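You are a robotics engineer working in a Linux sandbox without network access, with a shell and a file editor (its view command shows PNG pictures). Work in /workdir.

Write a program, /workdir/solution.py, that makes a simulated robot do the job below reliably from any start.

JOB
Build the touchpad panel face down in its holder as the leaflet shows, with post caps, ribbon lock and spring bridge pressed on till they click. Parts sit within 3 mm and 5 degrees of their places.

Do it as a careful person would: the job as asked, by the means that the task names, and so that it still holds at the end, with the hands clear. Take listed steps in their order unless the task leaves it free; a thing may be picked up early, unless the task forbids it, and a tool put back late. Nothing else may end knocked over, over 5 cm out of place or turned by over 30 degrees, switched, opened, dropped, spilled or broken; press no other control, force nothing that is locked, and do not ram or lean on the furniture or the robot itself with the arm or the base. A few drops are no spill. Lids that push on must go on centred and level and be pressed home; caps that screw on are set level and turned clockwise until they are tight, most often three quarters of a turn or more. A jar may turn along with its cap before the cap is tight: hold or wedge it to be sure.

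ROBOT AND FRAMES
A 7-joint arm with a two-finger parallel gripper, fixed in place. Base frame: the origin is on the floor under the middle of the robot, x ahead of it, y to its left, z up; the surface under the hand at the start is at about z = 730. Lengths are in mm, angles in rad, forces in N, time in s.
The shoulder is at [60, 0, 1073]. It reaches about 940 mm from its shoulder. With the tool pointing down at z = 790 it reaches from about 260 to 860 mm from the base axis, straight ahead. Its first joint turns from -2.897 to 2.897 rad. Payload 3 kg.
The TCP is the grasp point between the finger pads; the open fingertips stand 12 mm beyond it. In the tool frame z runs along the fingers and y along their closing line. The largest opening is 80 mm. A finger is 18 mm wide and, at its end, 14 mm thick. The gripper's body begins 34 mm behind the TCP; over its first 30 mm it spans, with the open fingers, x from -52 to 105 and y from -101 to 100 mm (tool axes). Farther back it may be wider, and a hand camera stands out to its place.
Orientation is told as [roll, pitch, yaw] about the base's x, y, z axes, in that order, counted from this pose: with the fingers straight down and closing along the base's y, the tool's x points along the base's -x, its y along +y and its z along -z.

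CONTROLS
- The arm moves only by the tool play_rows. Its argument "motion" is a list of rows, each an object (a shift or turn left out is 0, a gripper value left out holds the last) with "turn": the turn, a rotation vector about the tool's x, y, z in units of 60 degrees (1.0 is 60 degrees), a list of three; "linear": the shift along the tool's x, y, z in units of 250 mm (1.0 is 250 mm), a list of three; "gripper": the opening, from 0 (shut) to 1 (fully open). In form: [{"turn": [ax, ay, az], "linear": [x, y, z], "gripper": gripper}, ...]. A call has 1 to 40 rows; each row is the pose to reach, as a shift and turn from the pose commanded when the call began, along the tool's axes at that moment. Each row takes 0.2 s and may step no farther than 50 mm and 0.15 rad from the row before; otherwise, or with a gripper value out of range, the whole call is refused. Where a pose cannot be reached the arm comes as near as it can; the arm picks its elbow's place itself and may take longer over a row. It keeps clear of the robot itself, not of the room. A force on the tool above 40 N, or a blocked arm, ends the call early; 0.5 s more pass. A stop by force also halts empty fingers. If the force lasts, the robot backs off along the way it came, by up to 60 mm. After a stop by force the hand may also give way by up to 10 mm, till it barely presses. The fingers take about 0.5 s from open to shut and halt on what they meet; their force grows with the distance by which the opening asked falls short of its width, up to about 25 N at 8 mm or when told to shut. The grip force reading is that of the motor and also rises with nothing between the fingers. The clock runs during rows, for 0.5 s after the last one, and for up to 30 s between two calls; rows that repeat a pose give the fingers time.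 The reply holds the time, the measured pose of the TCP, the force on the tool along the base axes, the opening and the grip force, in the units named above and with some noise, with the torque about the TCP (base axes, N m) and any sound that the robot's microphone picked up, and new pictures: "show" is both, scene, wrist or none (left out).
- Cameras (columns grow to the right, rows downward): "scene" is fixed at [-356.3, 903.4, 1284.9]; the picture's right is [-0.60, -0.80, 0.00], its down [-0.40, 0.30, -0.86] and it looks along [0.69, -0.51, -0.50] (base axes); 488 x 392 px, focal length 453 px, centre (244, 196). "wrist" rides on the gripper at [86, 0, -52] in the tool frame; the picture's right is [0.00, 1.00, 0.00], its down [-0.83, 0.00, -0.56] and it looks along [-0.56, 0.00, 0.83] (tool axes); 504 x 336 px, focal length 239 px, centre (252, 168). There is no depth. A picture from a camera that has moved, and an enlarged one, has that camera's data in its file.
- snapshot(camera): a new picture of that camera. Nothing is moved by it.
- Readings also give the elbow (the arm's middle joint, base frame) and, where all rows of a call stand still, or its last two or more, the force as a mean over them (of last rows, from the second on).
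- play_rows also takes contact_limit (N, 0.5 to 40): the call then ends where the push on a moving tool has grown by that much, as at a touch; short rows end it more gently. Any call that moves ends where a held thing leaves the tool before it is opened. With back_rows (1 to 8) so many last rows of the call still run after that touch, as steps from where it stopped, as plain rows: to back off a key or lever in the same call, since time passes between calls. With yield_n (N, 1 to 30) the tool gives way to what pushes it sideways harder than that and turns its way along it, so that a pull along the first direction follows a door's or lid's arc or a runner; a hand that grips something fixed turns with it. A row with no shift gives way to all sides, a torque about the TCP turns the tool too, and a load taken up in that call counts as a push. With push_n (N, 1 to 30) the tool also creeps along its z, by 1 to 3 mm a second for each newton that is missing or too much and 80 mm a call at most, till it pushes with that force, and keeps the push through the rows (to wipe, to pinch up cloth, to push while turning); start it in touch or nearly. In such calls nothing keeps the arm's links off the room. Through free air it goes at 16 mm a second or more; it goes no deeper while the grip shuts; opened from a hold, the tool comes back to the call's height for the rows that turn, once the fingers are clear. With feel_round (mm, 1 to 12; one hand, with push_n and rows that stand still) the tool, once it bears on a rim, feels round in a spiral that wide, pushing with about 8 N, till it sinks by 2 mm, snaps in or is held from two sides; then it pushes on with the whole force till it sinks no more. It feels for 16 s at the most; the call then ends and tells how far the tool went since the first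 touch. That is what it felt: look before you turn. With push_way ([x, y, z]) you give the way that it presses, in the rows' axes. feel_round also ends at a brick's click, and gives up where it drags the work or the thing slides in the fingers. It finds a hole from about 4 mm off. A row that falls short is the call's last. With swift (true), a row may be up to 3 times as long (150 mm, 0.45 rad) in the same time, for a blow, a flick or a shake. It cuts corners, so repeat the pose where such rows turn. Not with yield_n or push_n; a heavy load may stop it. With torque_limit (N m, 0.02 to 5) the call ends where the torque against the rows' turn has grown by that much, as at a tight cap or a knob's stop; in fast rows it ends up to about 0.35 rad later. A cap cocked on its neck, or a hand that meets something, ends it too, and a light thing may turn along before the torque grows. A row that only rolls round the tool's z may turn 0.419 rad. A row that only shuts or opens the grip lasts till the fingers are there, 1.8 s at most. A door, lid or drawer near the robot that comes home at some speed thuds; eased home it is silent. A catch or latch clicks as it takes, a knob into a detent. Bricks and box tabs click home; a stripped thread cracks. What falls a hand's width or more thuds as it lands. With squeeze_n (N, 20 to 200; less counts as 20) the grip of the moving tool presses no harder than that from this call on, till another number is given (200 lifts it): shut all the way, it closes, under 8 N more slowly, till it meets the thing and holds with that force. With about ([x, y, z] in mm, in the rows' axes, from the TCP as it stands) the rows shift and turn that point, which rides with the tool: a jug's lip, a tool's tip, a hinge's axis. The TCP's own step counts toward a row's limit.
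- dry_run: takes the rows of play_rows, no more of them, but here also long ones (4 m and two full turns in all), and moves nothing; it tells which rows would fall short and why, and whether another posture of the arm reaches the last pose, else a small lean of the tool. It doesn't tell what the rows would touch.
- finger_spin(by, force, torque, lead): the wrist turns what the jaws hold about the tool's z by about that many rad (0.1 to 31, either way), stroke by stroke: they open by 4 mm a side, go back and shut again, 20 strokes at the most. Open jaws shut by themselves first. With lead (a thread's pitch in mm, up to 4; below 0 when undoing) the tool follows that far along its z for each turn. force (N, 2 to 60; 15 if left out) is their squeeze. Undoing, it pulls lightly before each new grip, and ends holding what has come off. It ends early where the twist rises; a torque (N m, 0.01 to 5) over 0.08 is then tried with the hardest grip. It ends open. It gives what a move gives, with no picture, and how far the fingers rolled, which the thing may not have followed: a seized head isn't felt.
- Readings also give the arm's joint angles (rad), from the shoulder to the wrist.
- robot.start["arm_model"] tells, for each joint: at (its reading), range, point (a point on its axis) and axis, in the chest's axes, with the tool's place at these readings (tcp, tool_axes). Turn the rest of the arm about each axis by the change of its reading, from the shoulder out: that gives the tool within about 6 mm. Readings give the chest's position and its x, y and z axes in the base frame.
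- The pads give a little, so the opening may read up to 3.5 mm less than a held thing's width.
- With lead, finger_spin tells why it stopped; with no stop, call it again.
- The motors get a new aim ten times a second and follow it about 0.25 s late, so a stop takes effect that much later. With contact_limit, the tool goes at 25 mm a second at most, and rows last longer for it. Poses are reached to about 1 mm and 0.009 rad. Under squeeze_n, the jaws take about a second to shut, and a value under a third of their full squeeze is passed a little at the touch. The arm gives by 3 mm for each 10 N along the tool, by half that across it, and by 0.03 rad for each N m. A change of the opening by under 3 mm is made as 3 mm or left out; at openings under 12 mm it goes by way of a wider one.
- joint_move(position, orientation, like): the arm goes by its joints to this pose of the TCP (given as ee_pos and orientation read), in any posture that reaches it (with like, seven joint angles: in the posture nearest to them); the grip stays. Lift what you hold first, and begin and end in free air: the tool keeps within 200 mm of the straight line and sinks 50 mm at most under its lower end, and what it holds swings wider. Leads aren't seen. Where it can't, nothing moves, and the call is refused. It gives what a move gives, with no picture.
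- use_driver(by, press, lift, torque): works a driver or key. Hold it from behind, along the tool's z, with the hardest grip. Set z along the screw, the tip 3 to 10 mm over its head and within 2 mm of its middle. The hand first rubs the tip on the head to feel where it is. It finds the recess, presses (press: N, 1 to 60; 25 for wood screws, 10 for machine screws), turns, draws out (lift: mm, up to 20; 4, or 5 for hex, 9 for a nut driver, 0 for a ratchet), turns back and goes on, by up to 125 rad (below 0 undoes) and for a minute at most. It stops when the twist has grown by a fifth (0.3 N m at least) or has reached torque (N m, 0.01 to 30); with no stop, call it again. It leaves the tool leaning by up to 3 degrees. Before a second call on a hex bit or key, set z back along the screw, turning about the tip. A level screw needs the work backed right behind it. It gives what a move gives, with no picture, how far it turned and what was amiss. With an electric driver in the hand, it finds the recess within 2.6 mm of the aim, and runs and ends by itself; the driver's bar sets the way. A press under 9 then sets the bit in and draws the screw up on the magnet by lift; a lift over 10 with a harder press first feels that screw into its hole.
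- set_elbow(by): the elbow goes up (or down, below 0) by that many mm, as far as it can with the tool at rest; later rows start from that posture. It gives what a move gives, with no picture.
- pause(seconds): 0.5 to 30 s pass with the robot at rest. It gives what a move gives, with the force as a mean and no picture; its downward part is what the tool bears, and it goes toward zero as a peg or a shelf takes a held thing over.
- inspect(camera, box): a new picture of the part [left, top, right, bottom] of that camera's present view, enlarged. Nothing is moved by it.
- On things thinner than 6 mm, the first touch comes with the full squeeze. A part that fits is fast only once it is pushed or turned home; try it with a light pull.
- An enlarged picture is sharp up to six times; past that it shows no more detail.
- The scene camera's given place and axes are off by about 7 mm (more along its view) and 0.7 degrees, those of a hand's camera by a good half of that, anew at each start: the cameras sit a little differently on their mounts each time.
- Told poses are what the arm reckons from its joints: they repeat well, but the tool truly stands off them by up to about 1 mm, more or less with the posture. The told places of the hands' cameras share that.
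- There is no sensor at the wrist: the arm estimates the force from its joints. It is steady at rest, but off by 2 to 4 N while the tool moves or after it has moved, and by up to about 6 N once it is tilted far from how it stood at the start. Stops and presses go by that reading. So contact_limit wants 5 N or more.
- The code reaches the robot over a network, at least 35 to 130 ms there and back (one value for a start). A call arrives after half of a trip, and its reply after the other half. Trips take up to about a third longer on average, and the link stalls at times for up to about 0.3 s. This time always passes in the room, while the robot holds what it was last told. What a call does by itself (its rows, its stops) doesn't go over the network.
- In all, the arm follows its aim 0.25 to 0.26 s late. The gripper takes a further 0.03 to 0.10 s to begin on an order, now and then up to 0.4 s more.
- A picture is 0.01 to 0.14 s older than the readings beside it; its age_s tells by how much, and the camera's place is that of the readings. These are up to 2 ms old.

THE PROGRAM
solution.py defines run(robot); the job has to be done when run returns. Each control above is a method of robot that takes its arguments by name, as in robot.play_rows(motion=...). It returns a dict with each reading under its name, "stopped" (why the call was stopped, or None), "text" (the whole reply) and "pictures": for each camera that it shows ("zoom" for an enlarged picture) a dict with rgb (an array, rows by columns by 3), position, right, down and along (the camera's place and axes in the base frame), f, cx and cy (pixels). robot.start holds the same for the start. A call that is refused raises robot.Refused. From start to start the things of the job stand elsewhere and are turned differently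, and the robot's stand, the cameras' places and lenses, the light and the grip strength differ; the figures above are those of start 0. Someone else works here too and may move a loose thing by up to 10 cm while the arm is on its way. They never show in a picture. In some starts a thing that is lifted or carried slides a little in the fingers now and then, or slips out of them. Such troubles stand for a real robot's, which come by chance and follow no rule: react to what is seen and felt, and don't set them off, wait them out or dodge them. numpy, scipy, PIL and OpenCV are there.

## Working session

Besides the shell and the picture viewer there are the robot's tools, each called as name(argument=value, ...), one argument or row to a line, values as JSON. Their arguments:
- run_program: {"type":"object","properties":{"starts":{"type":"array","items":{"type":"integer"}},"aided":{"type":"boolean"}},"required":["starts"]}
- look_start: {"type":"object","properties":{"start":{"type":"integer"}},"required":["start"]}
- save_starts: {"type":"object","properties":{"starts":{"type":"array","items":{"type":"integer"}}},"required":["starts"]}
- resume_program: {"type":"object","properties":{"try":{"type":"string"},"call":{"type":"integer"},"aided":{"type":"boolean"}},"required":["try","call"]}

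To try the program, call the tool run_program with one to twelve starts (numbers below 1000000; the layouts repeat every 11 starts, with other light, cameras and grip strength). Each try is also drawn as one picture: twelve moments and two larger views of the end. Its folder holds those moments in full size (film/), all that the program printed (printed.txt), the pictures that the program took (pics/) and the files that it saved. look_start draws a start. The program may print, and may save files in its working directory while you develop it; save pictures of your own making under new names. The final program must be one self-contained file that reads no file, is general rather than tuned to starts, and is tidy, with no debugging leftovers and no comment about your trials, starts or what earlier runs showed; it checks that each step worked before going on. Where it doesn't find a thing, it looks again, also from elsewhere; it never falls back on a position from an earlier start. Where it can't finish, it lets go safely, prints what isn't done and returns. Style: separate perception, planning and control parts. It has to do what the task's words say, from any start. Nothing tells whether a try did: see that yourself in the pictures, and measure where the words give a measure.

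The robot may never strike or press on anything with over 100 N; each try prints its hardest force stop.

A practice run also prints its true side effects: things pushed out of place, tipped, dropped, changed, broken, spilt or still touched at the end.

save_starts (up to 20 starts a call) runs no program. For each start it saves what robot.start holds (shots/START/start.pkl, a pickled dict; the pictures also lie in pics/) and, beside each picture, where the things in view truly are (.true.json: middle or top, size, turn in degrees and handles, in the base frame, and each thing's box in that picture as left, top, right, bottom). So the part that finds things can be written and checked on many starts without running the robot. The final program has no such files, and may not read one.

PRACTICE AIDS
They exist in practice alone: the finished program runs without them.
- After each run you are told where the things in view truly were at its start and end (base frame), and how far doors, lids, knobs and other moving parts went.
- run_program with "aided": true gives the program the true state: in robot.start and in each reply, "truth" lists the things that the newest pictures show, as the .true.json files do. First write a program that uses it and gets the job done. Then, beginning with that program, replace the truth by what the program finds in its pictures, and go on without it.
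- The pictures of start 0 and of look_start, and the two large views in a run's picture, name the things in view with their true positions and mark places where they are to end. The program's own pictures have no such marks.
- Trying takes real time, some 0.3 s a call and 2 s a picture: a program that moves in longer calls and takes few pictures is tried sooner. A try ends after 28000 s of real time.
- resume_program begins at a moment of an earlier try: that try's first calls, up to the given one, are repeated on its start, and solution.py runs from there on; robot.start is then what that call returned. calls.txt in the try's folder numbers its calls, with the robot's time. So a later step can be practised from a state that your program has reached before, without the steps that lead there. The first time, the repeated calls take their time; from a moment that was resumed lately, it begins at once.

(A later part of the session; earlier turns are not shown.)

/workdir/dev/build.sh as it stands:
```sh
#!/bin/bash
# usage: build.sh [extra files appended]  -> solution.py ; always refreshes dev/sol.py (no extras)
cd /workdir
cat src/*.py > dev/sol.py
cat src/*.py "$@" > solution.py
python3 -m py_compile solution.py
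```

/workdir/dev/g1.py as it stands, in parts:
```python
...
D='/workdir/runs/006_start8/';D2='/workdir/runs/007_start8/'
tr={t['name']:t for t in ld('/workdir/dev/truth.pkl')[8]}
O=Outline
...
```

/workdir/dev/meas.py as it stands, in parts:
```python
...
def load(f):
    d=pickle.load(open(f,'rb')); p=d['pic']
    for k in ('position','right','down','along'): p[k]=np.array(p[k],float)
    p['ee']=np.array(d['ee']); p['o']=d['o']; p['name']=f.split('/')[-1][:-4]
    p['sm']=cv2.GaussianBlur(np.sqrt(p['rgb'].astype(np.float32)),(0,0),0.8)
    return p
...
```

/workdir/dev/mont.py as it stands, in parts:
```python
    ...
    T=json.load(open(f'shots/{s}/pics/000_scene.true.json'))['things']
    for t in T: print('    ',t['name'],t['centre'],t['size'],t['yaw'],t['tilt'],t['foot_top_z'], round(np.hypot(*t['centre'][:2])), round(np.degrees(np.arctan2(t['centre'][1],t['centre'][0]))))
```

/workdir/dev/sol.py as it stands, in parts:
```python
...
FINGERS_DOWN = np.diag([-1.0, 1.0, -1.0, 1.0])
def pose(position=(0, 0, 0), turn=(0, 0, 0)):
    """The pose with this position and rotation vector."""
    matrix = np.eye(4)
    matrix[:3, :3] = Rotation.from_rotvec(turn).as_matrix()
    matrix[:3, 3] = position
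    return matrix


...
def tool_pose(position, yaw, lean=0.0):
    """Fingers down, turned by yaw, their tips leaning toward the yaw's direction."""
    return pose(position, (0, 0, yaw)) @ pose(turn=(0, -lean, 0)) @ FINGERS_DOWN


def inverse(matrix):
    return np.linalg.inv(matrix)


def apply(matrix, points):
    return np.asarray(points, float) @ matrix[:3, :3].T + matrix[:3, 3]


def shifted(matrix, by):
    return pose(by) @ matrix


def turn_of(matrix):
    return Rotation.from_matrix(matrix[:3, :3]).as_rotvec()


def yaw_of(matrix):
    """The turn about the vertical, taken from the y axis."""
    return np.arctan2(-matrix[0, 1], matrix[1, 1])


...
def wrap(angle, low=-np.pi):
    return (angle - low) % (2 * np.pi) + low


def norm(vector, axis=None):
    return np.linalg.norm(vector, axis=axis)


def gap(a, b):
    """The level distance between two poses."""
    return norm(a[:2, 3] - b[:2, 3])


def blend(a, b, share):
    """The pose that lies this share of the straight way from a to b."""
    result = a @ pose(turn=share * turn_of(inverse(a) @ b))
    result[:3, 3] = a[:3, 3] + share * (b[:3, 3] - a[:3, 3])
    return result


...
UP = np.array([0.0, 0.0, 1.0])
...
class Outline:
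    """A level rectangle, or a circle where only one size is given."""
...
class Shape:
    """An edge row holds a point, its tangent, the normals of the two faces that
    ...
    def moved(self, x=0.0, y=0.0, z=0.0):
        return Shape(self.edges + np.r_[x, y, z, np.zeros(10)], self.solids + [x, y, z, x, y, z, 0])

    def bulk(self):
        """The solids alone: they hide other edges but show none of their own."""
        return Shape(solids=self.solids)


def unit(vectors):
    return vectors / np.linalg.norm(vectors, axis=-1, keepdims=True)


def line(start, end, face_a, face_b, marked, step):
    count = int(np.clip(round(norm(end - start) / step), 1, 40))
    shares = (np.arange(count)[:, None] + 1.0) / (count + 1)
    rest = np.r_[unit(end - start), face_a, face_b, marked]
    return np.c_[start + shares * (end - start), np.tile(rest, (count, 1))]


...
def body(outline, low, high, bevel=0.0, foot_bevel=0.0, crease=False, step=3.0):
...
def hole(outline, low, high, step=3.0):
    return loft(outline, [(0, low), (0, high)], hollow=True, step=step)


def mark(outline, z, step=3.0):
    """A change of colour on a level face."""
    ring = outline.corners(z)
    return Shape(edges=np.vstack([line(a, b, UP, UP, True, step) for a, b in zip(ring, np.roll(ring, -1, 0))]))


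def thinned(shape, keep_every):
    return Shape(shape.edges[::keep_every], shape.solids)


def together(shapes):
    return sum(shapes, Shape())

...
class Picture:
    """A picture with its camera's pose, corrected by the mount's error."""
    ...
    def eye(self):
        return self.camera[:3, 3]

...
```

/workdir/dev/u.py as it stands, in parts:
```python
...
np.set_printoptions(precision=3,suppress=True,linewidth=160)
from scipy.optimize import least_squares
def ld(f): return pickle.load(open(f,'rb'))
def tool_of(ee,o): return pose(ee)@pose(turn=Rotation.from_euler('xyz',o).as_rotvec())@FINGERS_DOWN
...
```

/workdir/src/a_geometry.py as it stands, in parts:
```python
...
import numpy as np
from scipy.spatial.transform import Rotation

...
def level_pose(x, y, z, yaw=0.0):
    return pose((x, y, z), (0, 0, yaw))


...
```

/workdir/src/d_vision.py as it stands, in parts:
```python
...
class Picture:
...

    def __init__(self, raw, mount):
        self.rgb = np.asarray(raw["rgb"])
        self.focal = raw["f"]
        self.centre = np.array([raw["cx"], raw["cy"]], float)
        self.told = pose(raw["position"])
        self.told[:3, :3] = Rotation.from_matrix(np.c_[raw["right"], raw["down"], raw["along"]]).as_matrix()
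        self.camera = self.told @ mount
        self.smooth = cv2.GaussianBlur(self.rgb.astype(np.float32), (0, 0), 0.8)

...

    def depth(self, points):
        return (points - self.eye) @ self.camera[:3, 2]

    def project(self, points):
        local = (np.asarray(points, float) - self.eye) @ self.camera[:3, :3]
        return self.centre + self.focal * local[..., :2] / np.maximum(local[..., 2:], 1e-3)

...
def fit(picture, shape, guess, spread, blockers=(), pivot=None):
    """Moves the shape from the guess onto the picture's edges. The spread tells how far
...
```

View /workdir/view/a.png

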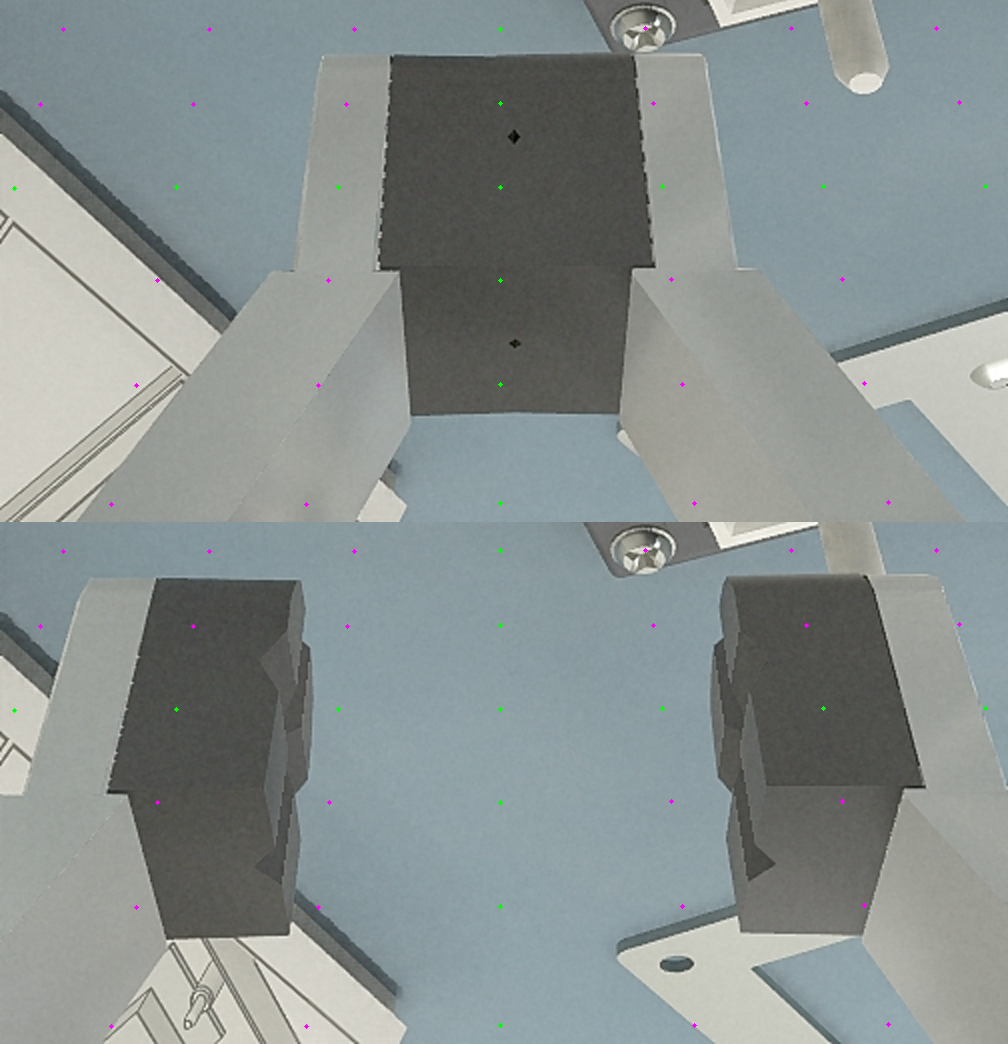

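```bash
cd /workdir
cat > src/c_parts.py <<'EOF'

# ---------------------------------------------------------------------------
# The kit: what its parts look like, where they are gripped and where they go
# ---------------------------------------------------------------------------

HOLDER_HEIGHT = 6.0
POSTS = [(x, y) for x in (-121, 49) for y in (-43, 43)]
CORNER_HOLES = [Outline(x, y, 6) for x in (-85, 85) for y in (-43, 43)]

WINDOWS = together(hole(Outline(*window), 0, 3) for window in ((-96, 0, 21, 61), (-20, 0, 97, 61), (99, 0, 36, 66)))
RIM = together(body(Outline(*wall), 0, 12).bulk() for wall in (
    (0, -56.75, 270, 2.5), (0, 56.75, 270, 2.5), (-133.75, 0, 2.5, 116), (133.75, 0, 2.5, 116)))
TALL_POST = body(Outline(0, 0, 5), 5, 34, bevel=1.0)
SHORT_POST = body(Outline(0, 0, 10), 3, 14) + body(Outline(0, 0, 5), 14, 25, bevel=1.0)
ALL_POSTS = together([TALL_POST.moved(*post) for post in POSTS] + [SHORT_POST.moved(99, y) for y in (-46, 46)])
FRAME = WINDOWS + RIM + ALL_POSTS.bulk() + mark(Outline(0, 0, 270, 116), 12, step=6)


@dataclass
class Kind:
    """A kind of part. The grip is the TCP's place on it, with the fingers closing along
    its x axis. Entry is the height over its seat at which it first meets its guides."""
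    name: str
    shape: Shape
    turns: int
    grip: tuple
    width: float
    entry: float
    grip_turn: float = 0.0
    clicks: bool = False

    @property
    def height(self):
        return self.shape.solids[:, 5].max()

    @property
    def radius(self):
        return np.abs(self.shape.solids[:, [0, 1, 3, 4]]).max()


TOUCHPAD = Kind(
    "touchpad",
    body(Outline(0, 0, 106, 70), 3, 5) + body(Outline(0, 0, 96, 60), 0, 3).bulk()
    + body(Outline(46, 0, 4, 22), 5, 17).bulk() + thinned(body(Outline(46, 0, 7, 26), 17, 31, bevel=1.0), 2)
    + together(thinned(mark(Outline(x, y, 9), 5), 5) for x in (-40, -20, 0, 20) for y in (-20, 0, 20)),
    turns=1, grip=(46, 0, 28), width=7, entry=3)
LENS = Kind(
    "display lens",
    body(Outline(0, 0, 26, 66), 3, 14, bevel=0.5, foot_bevel=0.5, step=2) + body(Outline(0, 0, 20, 60), 0, 3).bulk(),
    turns=2, grip=(0, 0, 18.5), width=26, entry=3)
PLATE = Kind(
    "backing plate",
    body(Outline(0, 0, 186, 104), 0, 2) + hole(Outline(-60, 0, 30, 70), 0, 2) + hole(Outline(62, 0, 12, 30), 0, 2)
    + body(Outline(0, 0, 47, 27), 2, 13).bulk() + together(thinned(hole(h, 0, 2), 3) for h in CORNER_HOLES),
    turns=1, grip=(0, 0, 16), width=27, entry=29, grip_turn=np.pi / 2)
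SPACER = Kind(
    "grey spacer",
    body(Outline(0, 0, 12), 0, 16, bevel=0.5, foot_bevel=0.5, crease=True) + mark(Outline(0, 0, 7), 16),
    turns=0, grip=(0, 0, 19), width=12, entry=27)
BOARD = Kind(
    "circuit board",
    body(Outline(0, 0, 186, 104), 0, 1.6) + body(Outline(62, 0, 15, 32), 1.6, 5.5, crease=True)
    + body(Outline(0, 0, 32, 30), 1.6, 23) + body(Outline(0, 0, 18, 31), 1.6, 24.4).bulk()
    + together(thinned(hole(h, 0, 1.6), 3) for h in CORNER_HOLES),
    turns=1, grip=(0, 0, 21), width=32, entry=11)
CAP = Kind(
    "post cap",
    body(Outline(0, 0, 14), 0, 12, bevel=1.5, foot_bevel=0.5, crease=True),
    turns=0, grip=(0, 0, 14.5), width=14, entry=9.4, clicks=True)
LOCK = Kind(
    "ribbon lock",
    body(Outline(0, 0, 19.8, 37.6), 0, 14, bevel=0.6, step=1.5),
    turns=2, grip=(0, 0, 17), width=20, entry=6.4, clicks=True)
BUTTON = Kind(
    "door button",
    body(Outline(0, 0, 41.8, 71.8), 3, 5, step=2) + body(Outline(0, 0, 35, 65), 0, 3).bulk()
    + body(Outline(0, 0, 27.8, 41.8), 5, 14) + thinned(body(Outline(0, 0, 8), 14, 25, bevel=1.0), 2),
    turns=2, grip=(0, 0, 18.5), width=28, entry=3)
SPRING = Kind(
    "button spring",
    body(Outline(0, 0, 12.6), 0, 16, crease=True) + mark(Outline(0, 0, 10.2), 16),
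    turns=0, grip=(0, 0, 16), width=13, entry=11)
BRIDGE = Kind(
    "spring bridge",
    body(Outline(0, 0, 22, 104), 16, 20, bevel=0.5) + body(Outline(0, 0, 22, 40), 20, 26, bevel=0.5)
    + together(body(Outline(0, y, 22, 12), 0, 16) for y in (-46, 46)),
    turns=2, grip=(0, 0, 25), width=22, entry=11, clicks=True)

KINDS = [TOUCHPAD, LENS, PLATE, SPACER, BOARD, CAP, LOCK, BUTTON, SPRING, BRIDGE]

# The leaflet's steps: each part with its seat in the frame's axes.
STEPS = ([(TOUCHPAD, (-20, 0, 0)), (LENS, (-96, 0, 0)), (PLATE, (-36, 0, 5))]
         + [(SPACER, (x, y, 7)) for x, y in POSTS]
         + [(BOARD, (-36, 0, 23))]
         + [(CAP, (x, y, 24.6)) for x, y in POSTS]
         + [(LOCK, (26, 0, 24.6)), (BUTTON, (99, 0, 0)), (SPRING, (99, 0, 14)), (BRIDGE, (99, 0, 14))])


def fingers(opening):
    """The two fingers in the tool's frame."""
    shape = Shape()
    for side in (-1, 1):
        shape += body(Outline(0, side * (opening / 2 + 7), 18, 14), -5.2, 11).bulk()
        for back in range(0, 30, 5):
            middle = side * (opening / 2 + 12.8 + 0.7 * back)
            shape += body(Outline(0, middle, 19, 11), -10.2 - back, -5.2 - back).bulk()
    return shape


def finger_marks(opening):
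    """The outlines of the finger pads that the wrist camera sees."""
    rows = []
    for side in (-1, 1):
        for start, end in (((9, 9.2, -4.5), (9, 9.2, 9)), ((9, 1.5, 10.2), (9, 12, 10.2)), ((-9, 1.5, -5.2), (-9, 6, -5.2))):
            start, end = ((np.array(point) + [0, opening / 2, 0]) * [1, side, 1] for point in (start, end))
            rows.append(line(start, end, -UP, -UP, True, 1.0))
    return Shape(edges=np.vstack(rows))
EOF
cat > src/f_planning.py <<'EOF'

# ---------------------------------------------------------------------------
# Planning: the arm's postures
# ---------------------------------------------------------------------------

class Kinematics:
    """Postures with the elbow straight over the line from the shoulder to the hand."""
    MOVING = [0, 1, 3, 4, 5, 6]
    LEAST_ELBOW_BEND = 0.6

    def __init__(self, start):
        model = start["arm_model"]
        chest = pose(start["chest position"])
        chest[:3, :3] = np.transpose(start["chest axes"])
        tool = pose(model["tcp"])
        tool[:3, :3] = Rotation.from_matrix(np.transpose(model["tool_axes"])).as_matrix()
        self.tool = chest @ tool
        self.home = np.array(model["at"])
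        self.limits = np.array(model["range"]) + [0.04, -0.04]
        self.limits[3, 0] = self.LEAST_ELBOW_BEND
        self.points = apply(chest, model["point"])
        self.axes = unit(np.array(model["axis"]) @ chest[:3, :3].T)
        self.shoulder = self.points[0]

    def forward(self, joints):
        """The tool's pose, and a point and the axis of each joint."""
        turns = Rotation.from_rotvec(self.axes * (joints - self.home)[:, None]).as_matrix()
        motion, points, axes = np.eye(4), [], []
        for point, axis, turn in zip(self.points, self.axes, turns):
            points.append(apply(motion, point))
            axes.append(motion[:3, :3] @ axis)
            step = np.eye(4)
            step[:3, :3], step[:3, 3] = turn, point - turn @ point
            motion = motion @ step
        return motion @ self.tool, np.array(points), np.array(axes)

    def bearing(self, position):
        return np.arctan2(position[1] - self.shoulder[1], position[0] - self.shoulder[0])

    def distance(self, position):
        return norm(np.asarray(position)[:2] - self.shoulder[:2])

    def solve(self, target):
        """The joint angles for this pose of the tool, or None."""
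        bearing = self.bearing(target[:3, 3])
        joints = np.array([bearing, 0.4, 0, 1.6, 0, np.pi - 2, wrap(bearing - yaw_of(target), -3.93)])
        for _ in range(25):
            tool, points, axes = self.forward(joints)
            error = np.r_[(target[:3, 3] - tool[:3, 3]) / 300, turn_of(target @ tool.T * np.pad(np.ones((3, 3)), (0, 1)))]
            if norm(error) < 1e-3:
                inside = np.all((joints > self.limits[:, 0]) & (joints < self.limits[:, 1]))
                return joints if inside else None
            rates = np.c_[np.cross(axes, tool[:3, 3] - points) / 300, axes][self.MOVING].T
            step = np.linalg.solve(rates.T @ rates + 1e-4 * np.eye(6), rates.T @ error)
            joints[self.MOVING] += step * min(1, 0.6 / norm(step))
            joints[3] = max(joints[3], self.LEAST_ELBOW_BEND - 0.05)
        return None
EOF
python3 - <<'EOF'
s=open('/workdir/src/f_planning.py').read()
s=s.replace("turn_of(target @ tool.T * np.pad(np.ones((3, 3)), (0, 1)))","turn_of(target @ inverse(tool))")
open('/workdir/src/f_planning.py','w').write(s)
EOF
cat > src/g_control.py <<'EOF'

# ---------------------------------------------------------------------------
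# Control
# ---------------------------------------------------------------------------

class Arm:
    """The robot's controls in terms of poses. Rows are laid out from the measured
    pose, so each call also takes out what the one before fell short by."""

    def __init__(self, robot):
        self.robot = robot
        self.mount = np.eye(4)
        self.take(robot.start)

    def take(self, reply):
        self.reply = reply
        turn = Rotation.from_euler("xyz", reply["orientation"]).as_rotvec()
        self.pose = pose(reply["ee_pos"], turn) @ FINGERS_DOWN
        self.joints = np.array(reply["joint angles"])
        self.opening = reply["opening"]
        return reply

    def play(self, poses, opening=None, **options):
        rows = []
        for target in poses:
            change = inverse(self.pose) @ target
            row = {"linear": (change[:3, 3] / 250).tolist(), "turn": (turn_of(change) / (np.pi / 3)).tolist()}
            if opening is not None:
                row["gripper"] = float(np.clip(opening / 80, 0, 1))
            rows.append(row)
        return self.take(self.robot.play_rows(motion=rows, **options))

    def move(self, target, step=30.0, rest=1, opening=None, **options):
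        """Goes straight to the target, by at most step mm a row."""
        change = inverse(self.pose) @ target
        count = int(np.clip(max(norm(change[:3, 3]) / step, norm(turn_of(change)) / 0.12) + 1, 1, 40 - rest))
        poses = [blend(self.pose, target, k / count) for k in range(1, count + 1)]
        return self.play(poses + [target] * rest, opening, **options)

    def shift(self, by, **options):
        return self.move(shifted(self.pose, by), **options)

    def trim(self, target, within=0.15, turn_within=0.003, tries=3):
        """Takes out the small errors that the joints' friction leaves."""
        for _ in range(tries):
            change = inverse(self.pose) @ target
            if gap(self.pose, target) < within and norm(turn_of(change)) < turn_within:
                return
            self.move(target)

    def grip(self, opening):
        return self.play([self.pose] * 2, opening)

    def swing(self, target, joints):
        """Goes to the target by the joints, in the posture given."""
        angles = Rotation.from_matrix((target @ FINGERS_DOWN)[:3, :3]).as_euler("xyz")
        return self.take(self.robot.joint_move(position=target[:3, 3].tolist(), orientation=angles.tolist(),
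                                               like=joints.tolist()))

    def look(self, box=None):
        """A picture from the wrist, enlarged where a box is given."""
        if box is None:
            raw = self.robot.snapshot(camera="wrist")["pictures"]["wrist"]
        else:
            raw = self.robot.inspect(camera="wrist", box=box)["pictures"]["zoom"]
        return Picture(raw, self.mount)
EOF
cd dev; python3 - <<'EOF'
from u import *
st=ld('/workdir/shots/0/start.pkl'); K=Kinematics(st)
for P,y,l in [((420,434,750),.8,0),((420,434,750),.8+np.pi,0),((800,100,750),0,0),((840,0,745),0,0),((855,0,745),0,0),((900,0,745),0,.35),((300,100,900),2,0),((880,0,745),.7,.35)]:
    t=time.time(); q=K.solve(tool_pose(P,y,l)); print(P,y,l,q,round(time.time()-t,3))
for s in range(11):
    st=ld(f'/workdir/shots/{s}/start.pkl'); print(st['chest position'],st['ee_pos'],st['orientation'],st['joint angles'])
EOF
```

```text
(420, 434, 750) 0.8 0 [0.878 0.629 0.    2.12  0.    0.393 0.078] 0.001
(420, 434, 750) 3.941592653589793 0 [ 0.878  0.629  0.     2.12   0.     0.393 -3.064] 0.001
(800, 100, 750) 0 0 [0.134 1.075 0.    1.224 0.    0.843 0.134] 0.001
(840, 0, 745) 0 0 [-0.     1.25   0.     0.903  0.     0.988 -0.   ] 0.001
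(855, 0, 745) 0 0 [-0.     1.401  0.     0.621  0.     1.119 -0.   ] 0.001
(900, 0, 745) 0 0.35 [-0.     1.335  0.     0.859  0.     0.597 -0.   ] 0.001
(300, 100, 900) 2 0 None 0.001
(880, 0, 745) 0.7 0.35 [-0.029  1.277  0.     0.933  0.363  0.698 -0.981] 0.001
[-0.2, 0.1, 1073.0] [373.3, 105.0, 1078.0] [0.0, 0.0, 0.0] [0.648, -0.735, -0.293, 2.693, -0.211, 1.169, 0.511]
[-0.0, -0.0, 1072.9] [502.0, 188.6, 1011.1] [0.0, 0.0, 0.0] [0.4, -0.124, 0.003, 2.379, 0.0, 0.887, 0.403]
[0.1, -0.1, 1073.1] [483.3, 42.7, 1024.6] [0.0, 0.0, 0.0] [0.084, -0.311, 0.017, 2.532, 0.005, 0.918, 0.096]
[0.1, -0.1, 1072.8] [414.6, 297.2, 981.9] [-0.002, 0.0, 0.0] [0.696, -0.127, 0.002, 2.468, 0.0, 0.803, 0.698]
[-0.1, 0.1, 1073.0] [447.4, 79.2, 1059.9] [0.0, 0.0, 0.0] [0.178, -0.454, 0.021, 2.564, 0.01, 1.031, 0.192]
[0.1, -0.1, 1073.0] [376.2, 414.9, 1061.1] [0.002, 0.0, -0.001] [0.911, -0.066, 0.007, 2.175, 0.0, 1.031, 0.918]
[-0.0, -0.0, 1073.1] [457.2, 162.3, 989.8] [0.0, 0.0, 0.002] [0.38, -0.241, 0.007, 2.566, 0.002, 0.817, 0.384]
[0.0, -0.1, 1073.0] [25.1, 460.7, 976.9] [0.0, 0.0, 0.0] [1.068, -0.145, 0.579, 2.475, 0.112, 0.791, 1.564]
[-0.1, 0.1, 1073.0] [454.8, 120.1, 1020.9] [0.0, 0.0, 0.0] [0.293, -0.346, 0.002, 2.576, 0.0, 0.911, 0.295]
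[0.0, 0.1, 1072.9] [125.6, 386.8, 1011.9] [0.0, 0.0, 0.0] [1.374, -0.398, 0.03, 2.649, 0.014, 0.89, 1.391]
[0.1, -0.3, 1073.0] [234.5, 460.9, 996.1] [0.0, 0.0, 0.0] [1.18, -0.066, 0.03, 2.356, 0.002, 0.852, 1.208]
```

```bash
cd /workdir; cat >> src/d_vision.py <<'EOF'


LOOSE = np.array([3, 3, 3, 0.01, 0.01, 0.015])
ON_LEVEL = np.array([2, 2, 0.2, 0.002, 0.002, 0.03])


def twist_of(matrix):
    return np.r_[matrix[:3, 3], turn_of(matrix)]


def whitener(sighting, shift_error, turn_error):
    """Scales a twist from the sighting by how unlikely it is, given some error of the arm."""
    error = np.diag([shift_error ** 2] * 3 + [turn_error ** 2] * 3)
    weight = sighting.information @ inverse(np.eye(6) + error @ sighting.information)
    return np.linalg.cholesky((weight + weight.T) / 2 + 1e-6 * np.eye(6)).T


def calibrate(frame_views, finger_views, frame):
    """The camera mount's error and the frame's pose, from pictures of the frame and of the fingers."""
    unknowns = np.r_[np.zeros(6), frame[:3, 3], yaw_of(frame)]
    for _ in range(3):
        mount, frame = pose(unknowns[:3], unknowns[3:6]), level_pose(*unknowns[6:])
        terms = []
        for picture in frame_views + finger_views:
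            picture.camera = picture.told @ mount
        for picture in frame_views:
            seen = fit(picture, FRAME, frame, LOOSE, [picture.hand])
            if seen.support > 0.5:
                terms.append((picture, inverse(picture.camera) @ seen.pose, None, whitener(seen, 0.4, 0.001)))
        for picture in finger_views:
            seen = fit(picture, finger_marks(picture.opening), picture.tool, LOOSE * [0.7, 0.7, 0.7, 0.5, 0.5, 0.5])
            if seen.support > 0.5:
                terms.append((picture, inverse(picture.camera) @ seen.pose, picture.tool, whitener(seen, 0.15, 0.002)))

        def misses(values):
            mount, frame = pose(values[:3], values[3:6]), level_pose(*values[6:])
            return np.concatenate([values[:6] / LOOSE] + [
                scale @ twist_of(inverse(picture.told @ mount @ in_camera) @ (frame if tool is None else tool))
                for picture, in_camera, tool, scale in terms])

        unknowns = least_squares(misses, unknowns, loss="soft_l1", x_scale="jac").x
    return pose(unknowns[:3], unknowns[3:6]), level_pose(*unknowns[6:])
EOF
python3 - <<'EOF'
import re
s=open('/workdir/src/d_vision.py').read()
s=s.replace('''    def __init__(self, raw, mount):
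''','''    def __init__(self, raw, mount, tool, opening):
        self.tool, self.opening = tool, opening
''')
s=s.replace('''    def depth(self, points):''','''    @property
    def hand(self):
        return fingers(self.opening), self.tool

    def depth(self, points):''')
open('/workdir/src/d_vision.py','w').write(s)
s=open('/workdir/src/g_control.py').read()
s=s.replace("Picture(raw, self.mount)","Picture(raw, self.mount, self.pose, self.opening)")
open('/workdir/src/g_control.py','w').write(s)
s=open('/workdir/src/a_geometry.py').read()
s=s.replace("from scipy.spatial","from scipy.optimize import least_squares\nfrom scipy.spatial")
open('/workdir/src/a_geometry.py','w').write(s)
EOF
cat > dev/x_log.py <<'EOF'

# ---- dev logging
import pickle as _pk, os as _os
_n=[0]; _tag=['']
def _six(T): return np.r_[T[:3,3].round(2),turn_of(T).round(4)].tolist()
def _look(self, box=None):
    r = self.robot.snapshot(camera="wrist") if box is None else self.robot.inspect(camera="wrist", box=box)
    raw = list(r["pictures"].values())[0]
    _os.makedirs('d',exist_ok=True)
    _pk.dump(dict(pic=raw,tool=self.pose,opening=self.opening,mount=self.mount,truth=r.get('truth'),tag=_tag[0],q=self.joints),open('d/%03d.pkl'%_n[0],'wb'))
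    _n[0]+=1; self.truth=r.get('truth')
    return Picture(raw,self.mount,self.pose,self.opening)
Arm.look=_look
EOF
cat > dev/x_proto.py <<'EOF'

def _extra(r):
    t=r['text']; return [l for l in t.split('\n') if any(w in l.lower() for w in('sound','click','thud','felt','sank','crack','left','microphone'))]
def run(robot):
    arm=Arm(robot); K=Kinematics(robot.start)
    truth=[dict(t) for t in TRUTH]
    def tp(t): return level_pose(*t['centre'][:2],t['foot_top_z'][0],np.radians(t['yaw']))
    frame=tp([t for t in truth if t['name']=='panel frame'][0]); fy=yaw_of(frame)
    def go(T):
        q=K.solve(T); arm.swing(T,q)
    def say(w,r=None):
        r=arm.reply; print('  ',w,'t',r['time_s'],'z',round(arm.pose[2,3],2),'F',r['wrist_force'],r.get('mean force'),'open',r['opening'],r['grasp_force'],r['stopped'],_extra(r))
    views=[]; _tag[0]='cal'
    for k in (0,1,2,3):
        y=fy+k*np.pi/2; back=np.array([np.cos(y),np.sin(y),0])*(-35 if k%2==0 else 10)
        go(tool_pose(frame[:3,3]+back+[0,0,95],y)); views.append(arm.look())
    arm.grip(25); fv=[views[-1],arm.look([168,210,336,322])]; arm.grip(80)
    arm.mount,frame=calibrate(views,fv,frame); print('mount',_six(arm.mount),'frame',_six(frame))
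    for p in views: s=fit(p,FRAME,frame,ON_LEVEL,[p.hand]); print(' view',_six(inverse(frame)@s.pose),round(s.support,2))
    table=frame[2,3]-6; placed=[]
    for kind,seat in STEPS:
        t=[t for t in truth if t['name']==kind.name][0]; truth.remove(t)
        P=tp(t); P[2,3]=table; print(kind.name,seat)
        opts=[]
        for flip in (0,np.pi):
          for pf in ((0,np.pi) if kind.turns!=1 else (0,)):
            G=tool_pose(kind.grip,kind.grip_turn+np.pi/2+flip); S=level_pose(*seat,pf)
            P2=P.copy()
            if kind.turns==0: P2=level_pose(*P[:3,3],K.bearing(P[:3,3])-yaw_of(G))
            qa,qb=K.solve(P2@G),K.solve(frame@S@G)
            if qa is not None and qb is not None: opts.append((abs(qa[6])*.5+abs(qb[6]),G,S,P2))
        _,G,S,P=min(opts,key=lambda o:o[0])
        _tag[0]=kind.name+' table'
        go(shifted(P@G,[0,0,100 if kind.radius>60 else 65]))
        def zoombox(point,half):
            u=last.project(apply(last.tool@inverse(arm.pose),point)); u=np.clip(u,[1.5*half,half],[504-1.5*half,336-half])
            return [int(v) for v in(u[0]-1.5*half,u[1]-half,u[0]+1.5*half,u[1]+half)]
        last=views[0]
        p=arm.look(zoombox(apply(P,[0,0,8]),56) if kind.radius<25 else None)
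        sp=ON_LEVEL.copy()
        if kind.turns==0: sp[5]=1e-4
        s=fit(p,kind.shape,P,sp,[p.hand]); print('  seen',_six(inverse(P)@s.pose),round(s.support,2),s.count); P=level_pose(*s.pose[:2,3],table,yaw_of(s.pose))
        arm.move(shifted(P@G,[0,0,kind.height+3+12-kind.grip[2]+4]),opening=kind.width+12)
        arm.move(P@G,step=5,contact_limit=10); say('down')
        print('  err',_six(inverse(P@G)@arm.pose))
        arm.grip(0); say('shut'); held=inverse(arm.pose)@P
        arm.shift([0,0,62],step=12); say('lift')
        goal=frame@S; top=max(kind.entry+5,50-seat[2])
        go(shifted(goal@inverse(held),[0,0,top])); say('there')
        sp=np.array([1.5,.7,1.0,.01,.03,.01])
        for rep in range(2):
            if rep: arm.move(shifted(goal@inverse(held),[0,0,kind.entry+4]),step=10)
            _tag[0]=kind.name+' hand'
            p=arm.look(zoombox(apply(arm.pose,[0,0,14]),70) if kind.radius<25 and rep else None)
            s=fit(p,kind.shape,arm.pose@held,sp,[p.hand],pivot=arm.pose); h2=inverse(arm.pose)@s.pose
            print('  hand',_six(h2@inverse(held)),round(s.support,2),s.count)
            if kind.turns!=0 and s.support>.5: held=h2
            s=fit(p,FRAME,frame,[.7,.7,.2,.001,.001,.003],[p.hand,(kind.shape,arm.pose@held)]+placed); print('  frame',_six(inverse(frame)@s.pose),round(s.support,2),s.count)
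            if s.support>.5 and s.count>60: goal=s.pose@S
        T=goal@inverse(held)
        arm.trim(shifted(T,[0,0,kind.entry+3])); print('  trim',_six(inverse(shifted(T,[0,0,kind.entry+3]))@arm.pose)); say('hover')
        arm.move(shifted(T,[0,0,-1.5]),step=1.5,rest=2,contact_limit=8); say('in'); print('  over seat',_six(inverse(T)@arm.pose))
        if kind.clicks:
            for f in (12,22,30):
                arm.play([arm.pose]*8,push_n=f); say(f'push{f}'); print('  over seat',_six(inverse(T)@arm.pose))
            arm.shift([0,0,6],step=2); say('ease')
        arm.grip(kind.width+8); say('open')
        arm.move(shifted(T,[0,0,max(45,top)]),step=10); arm.grip(60)
        _tag[0]=kind.name+' placed'
        p=arm.look(); s=fit(p,kind.shape,goal,[1,1,1,.01,.01,.01 if kind.turns else 1e-4],[p.hand]); print('  placed',_six(inverse(goal)@s.pose),round(s.support,2),s.count)
        placed.append((kind.shape,goal))
        arm.move(shifted(T,[0,0,815-T[2,3]]),opening=80)
    arm.shift([0,0,80]); arm.look()
EOF
python3 - <<'EOF'
import pickle
t=pickle.load(open('/workdir/dev/truth.pkl','rb'))
open('/workdir/dev/x_truth.py','w').write('\nTRUTH='+repr([{k:x[k] for k in('name','centre','yaw','foot_top_z')} for x in t[8]])+'\n')
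EOF
dev/build.sh dev/x_log.py dev/x_truth.py dev/x_proto.py
```

```text
(no output)
```

run_program(
  starts=[8],
  aided=true,
)

```text
start 8: the program ran to its end; ended at 436 s after 341 calls; force stops 0; side effects: none; picture: runs/011_start8/film.png
truly, at the start (base frame, mm): display lens middle [462.0, 498.0, 737.0], turned 158.0 degrees; touchpad middle [648.0, -140.0, 745.0], turned 161.0 degrees; backing plate middle [663.0, 397.0, 736.0], turned -170.0 degrees; circuit board middle [483.0, 345.0, 742.0], turned -86.0 degrees; grey spacer middle [455.0, -117.0, 738.0], turned -112.0 degrees; grey spacer middle [476.0, -177.0, 738.0], turned -133.0 degrees; grey spacer middle [439.0, 113.0, 738.0], turned 57.0 degrees; grey spacer middle [482.0, -6.0, 738.0], turned 120.0 degrees; door button middle [543.0, -130.0, 742.0], turned 170.0 degrees; button spring middle [777.0, 45.0, 738.0], turned -52.0 degrees; post cap middle [525.0, 15.0, 736.0], turned 66.0 degrees; post cap middle [483.0, -211.0, 736.0], turned 89.0 degrees; post cap middle [545.0, 101.0, 736.0], turned -120.0 degrees; post cap middle [776.0, 133.0, 736.0], turned -79.0 degrees; ribbon lock middle [508.0, 152.0, 737.0], turned 172.0 degrees; spring bridge middle [638.0, -268.0, 743.0], turned -71.0 degrees
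truly, at the end (base frame, mm): backing plate middle [654.0, 147.0, 751.0], turned -90.0 degrees; circuit board middle [654.0, 148.0, 775.0], turned -90.0 degrees; grey spacer middle [611.0, 232.0, 753.0], turned -96.0 degrees; grey spacer middle [779.0, 229.0, 736.0], turned -84.0 degrees; grey spacer middle [611.0, 62.0, 753.0], turned 57.0 degrees; grey spacer middle [697.0, 62.0, 756.0], turned 100.0 degrees; door button middle [655.0, 12.0, 748.0], turned -90.0 degrees; button spring middle [655.0, 12.0, 759.0], turned -55.0 degrees; post cap middle [611.0, 232.0, 770.0], turned 68.0 degrees; post cap middle [750.0, 254.0, 736.0], turned 82.0 degrees; post cap middle [628.0, 71.0, 771.0], turned -65.0 degrees; post cap middle [803.0, 85.0, 737.0], turned 52.0 degrees; ribbon lock middle [657.0, 85.0, 774.0], turned 90.0 degrees; spring bridge middle [654.0, 12.0, 765.0], turned -90.0 degrees; panel frame middle [654.0, 111.0, 753.0], turned -90.0 degrees; leaflet middle [913.0, 162.0, 863.0], turned -86.0 degrees
]
   lift t 388.8 z 808.8 F [0.8, 1.2, -0.6] None open 12.7 37.7 None []
   there t 390.5 z 803.1 F [0.7, 1.0, -1.5] None open 12.7 37.9 None []
  hand [-0.39, 1.37, 0.19, -0.0, 0.0253, -0.0] 0.58 65
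  frame [-1.34, 0.45, -0.05, -0.0001, -0.0, 0.004] 0.98 41
  hand [0.37, 1.52, 1.37, -0.0007, 0.0105, -0.0] 0.64 67
  frame [0.0, 0.0, 0.0, 0.0, 0.0, 0.0] 0.0 0
  trim [-0.06, -0.3, 0.6, -0.002, -0.002, -0.001]
   hover t 395.1 z 780.1 F [1.1, 1.0, -0.5] None open 12.7 38.1 None []
   in t 398.0 z 767.1 F [1.0, 1.4, 2.0] [0.89, 1.34, 1.85] open 12.7 38.3 None []
  over seat [-0.26, 0.2, -0.4, -0.002, -0.003, -0.001]
   open t 399.0 z 765.9 F [0.4, 0.7, -1.3] [0.5, 0.92, -0.68] open 20.5 0.1 None []
  placed [-1.43, 0.89, 0.21, -0.0013, 0.0001, 0.0] 0.71 96
spring bridge (99, 0, 14)
  seen [-2.86, -0.55, -0.11, -0.0001, -0.0, -0.0043] 0.76 153
   down t 408.4 z 755.3 F [-0.3, 0.3, -0.3] None open 33.5 0.0 None []
  err [-0.3, -0.23, 0.05, -0.004, -0.005, -0.0007]
   shut t 409.5 z 755.7 F [-0.1, 0.6, 0.3] [-0.55, 0.5, 0.24] open 21.4 38.5 None []
   lift t 411.5 z 817.8 F [0.7, 0.4, -1.3] None open 21.4 38.1 None []
   there t 413.3 z 812.0 F [0.8, 0.6, -1.3] None open 21.4 38.2 None []
  hand [1.19, -0.39, -0.11, -0.0004, -0.0373, -0.0024] 0.32 129
  frame [-1.67, 0.69, -0.03, 0.0001, -0.0, -0.0015] 1.0 42
  hand [1.34, 0.39, -0.52, 0.0002, -0.0435, -0.0031] 0.44 131
  frame [-1.32, 0.27, -0.03, -0.0, -0.0, 0.0041] 0.97 35
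  trim [-0.22, -0.68, -0.0, -0.003, -0.003, -0.0008]
   hover t 417.9 z 789.7 F [0.9, 1.5, -1.0] None open 21.4 38.2 None []
   in t 420.9 z 779.3 F [1.8, 1.5, -0.3] None open 21.4 37.9 stopped in row 12: the force on the tool changed by as much as was asked; the commanded pose now lies on the row's line, as far along as the tool got []
  over seat [-0.34, -0.27, -3.6, -0.003, -0.002, -0.0008]
   push12 t 423.0 z 778.9 F [-3.2, 1.3, 12.2] [-3.01, 1.37, 11.6] open 21.4 37.9 None []
  over seat [-1.04, -0.47, -3.2, -0.003, -0.003, -0.0028]
   push22 t 425.2 z 778.0 F [-6.0, 0.8, 22.2] [-5.96, 0.77, 20.38] open 21.4 37.8 None []
  over seat [-0.94, -0.47, -2.3, -0.0, -0.002, -0.0028]
   push30 t 427.4 z 778.0 F [-8.8, 0.8, 28.7] [-8.86, 0.78, 28.95] open 21.4 38.4 None []
  over seat [-1.04, -0.47, -2.3, -0.0, -0.006, -0.0028]
   ease t 428.8 z 778.0 F [-3.0, 0.9, 15.7] None open 21.4 37.6 None []
   open t 430.6 z 777.9 F [2.3, 2.2, -1.4] [2.31, 2.12, -1.29] open 30.4 0.1 None []
  placed [-1.64, 1.94, 0.04, -0.0008, -0.0046, 0.0037] 0.85 151
```

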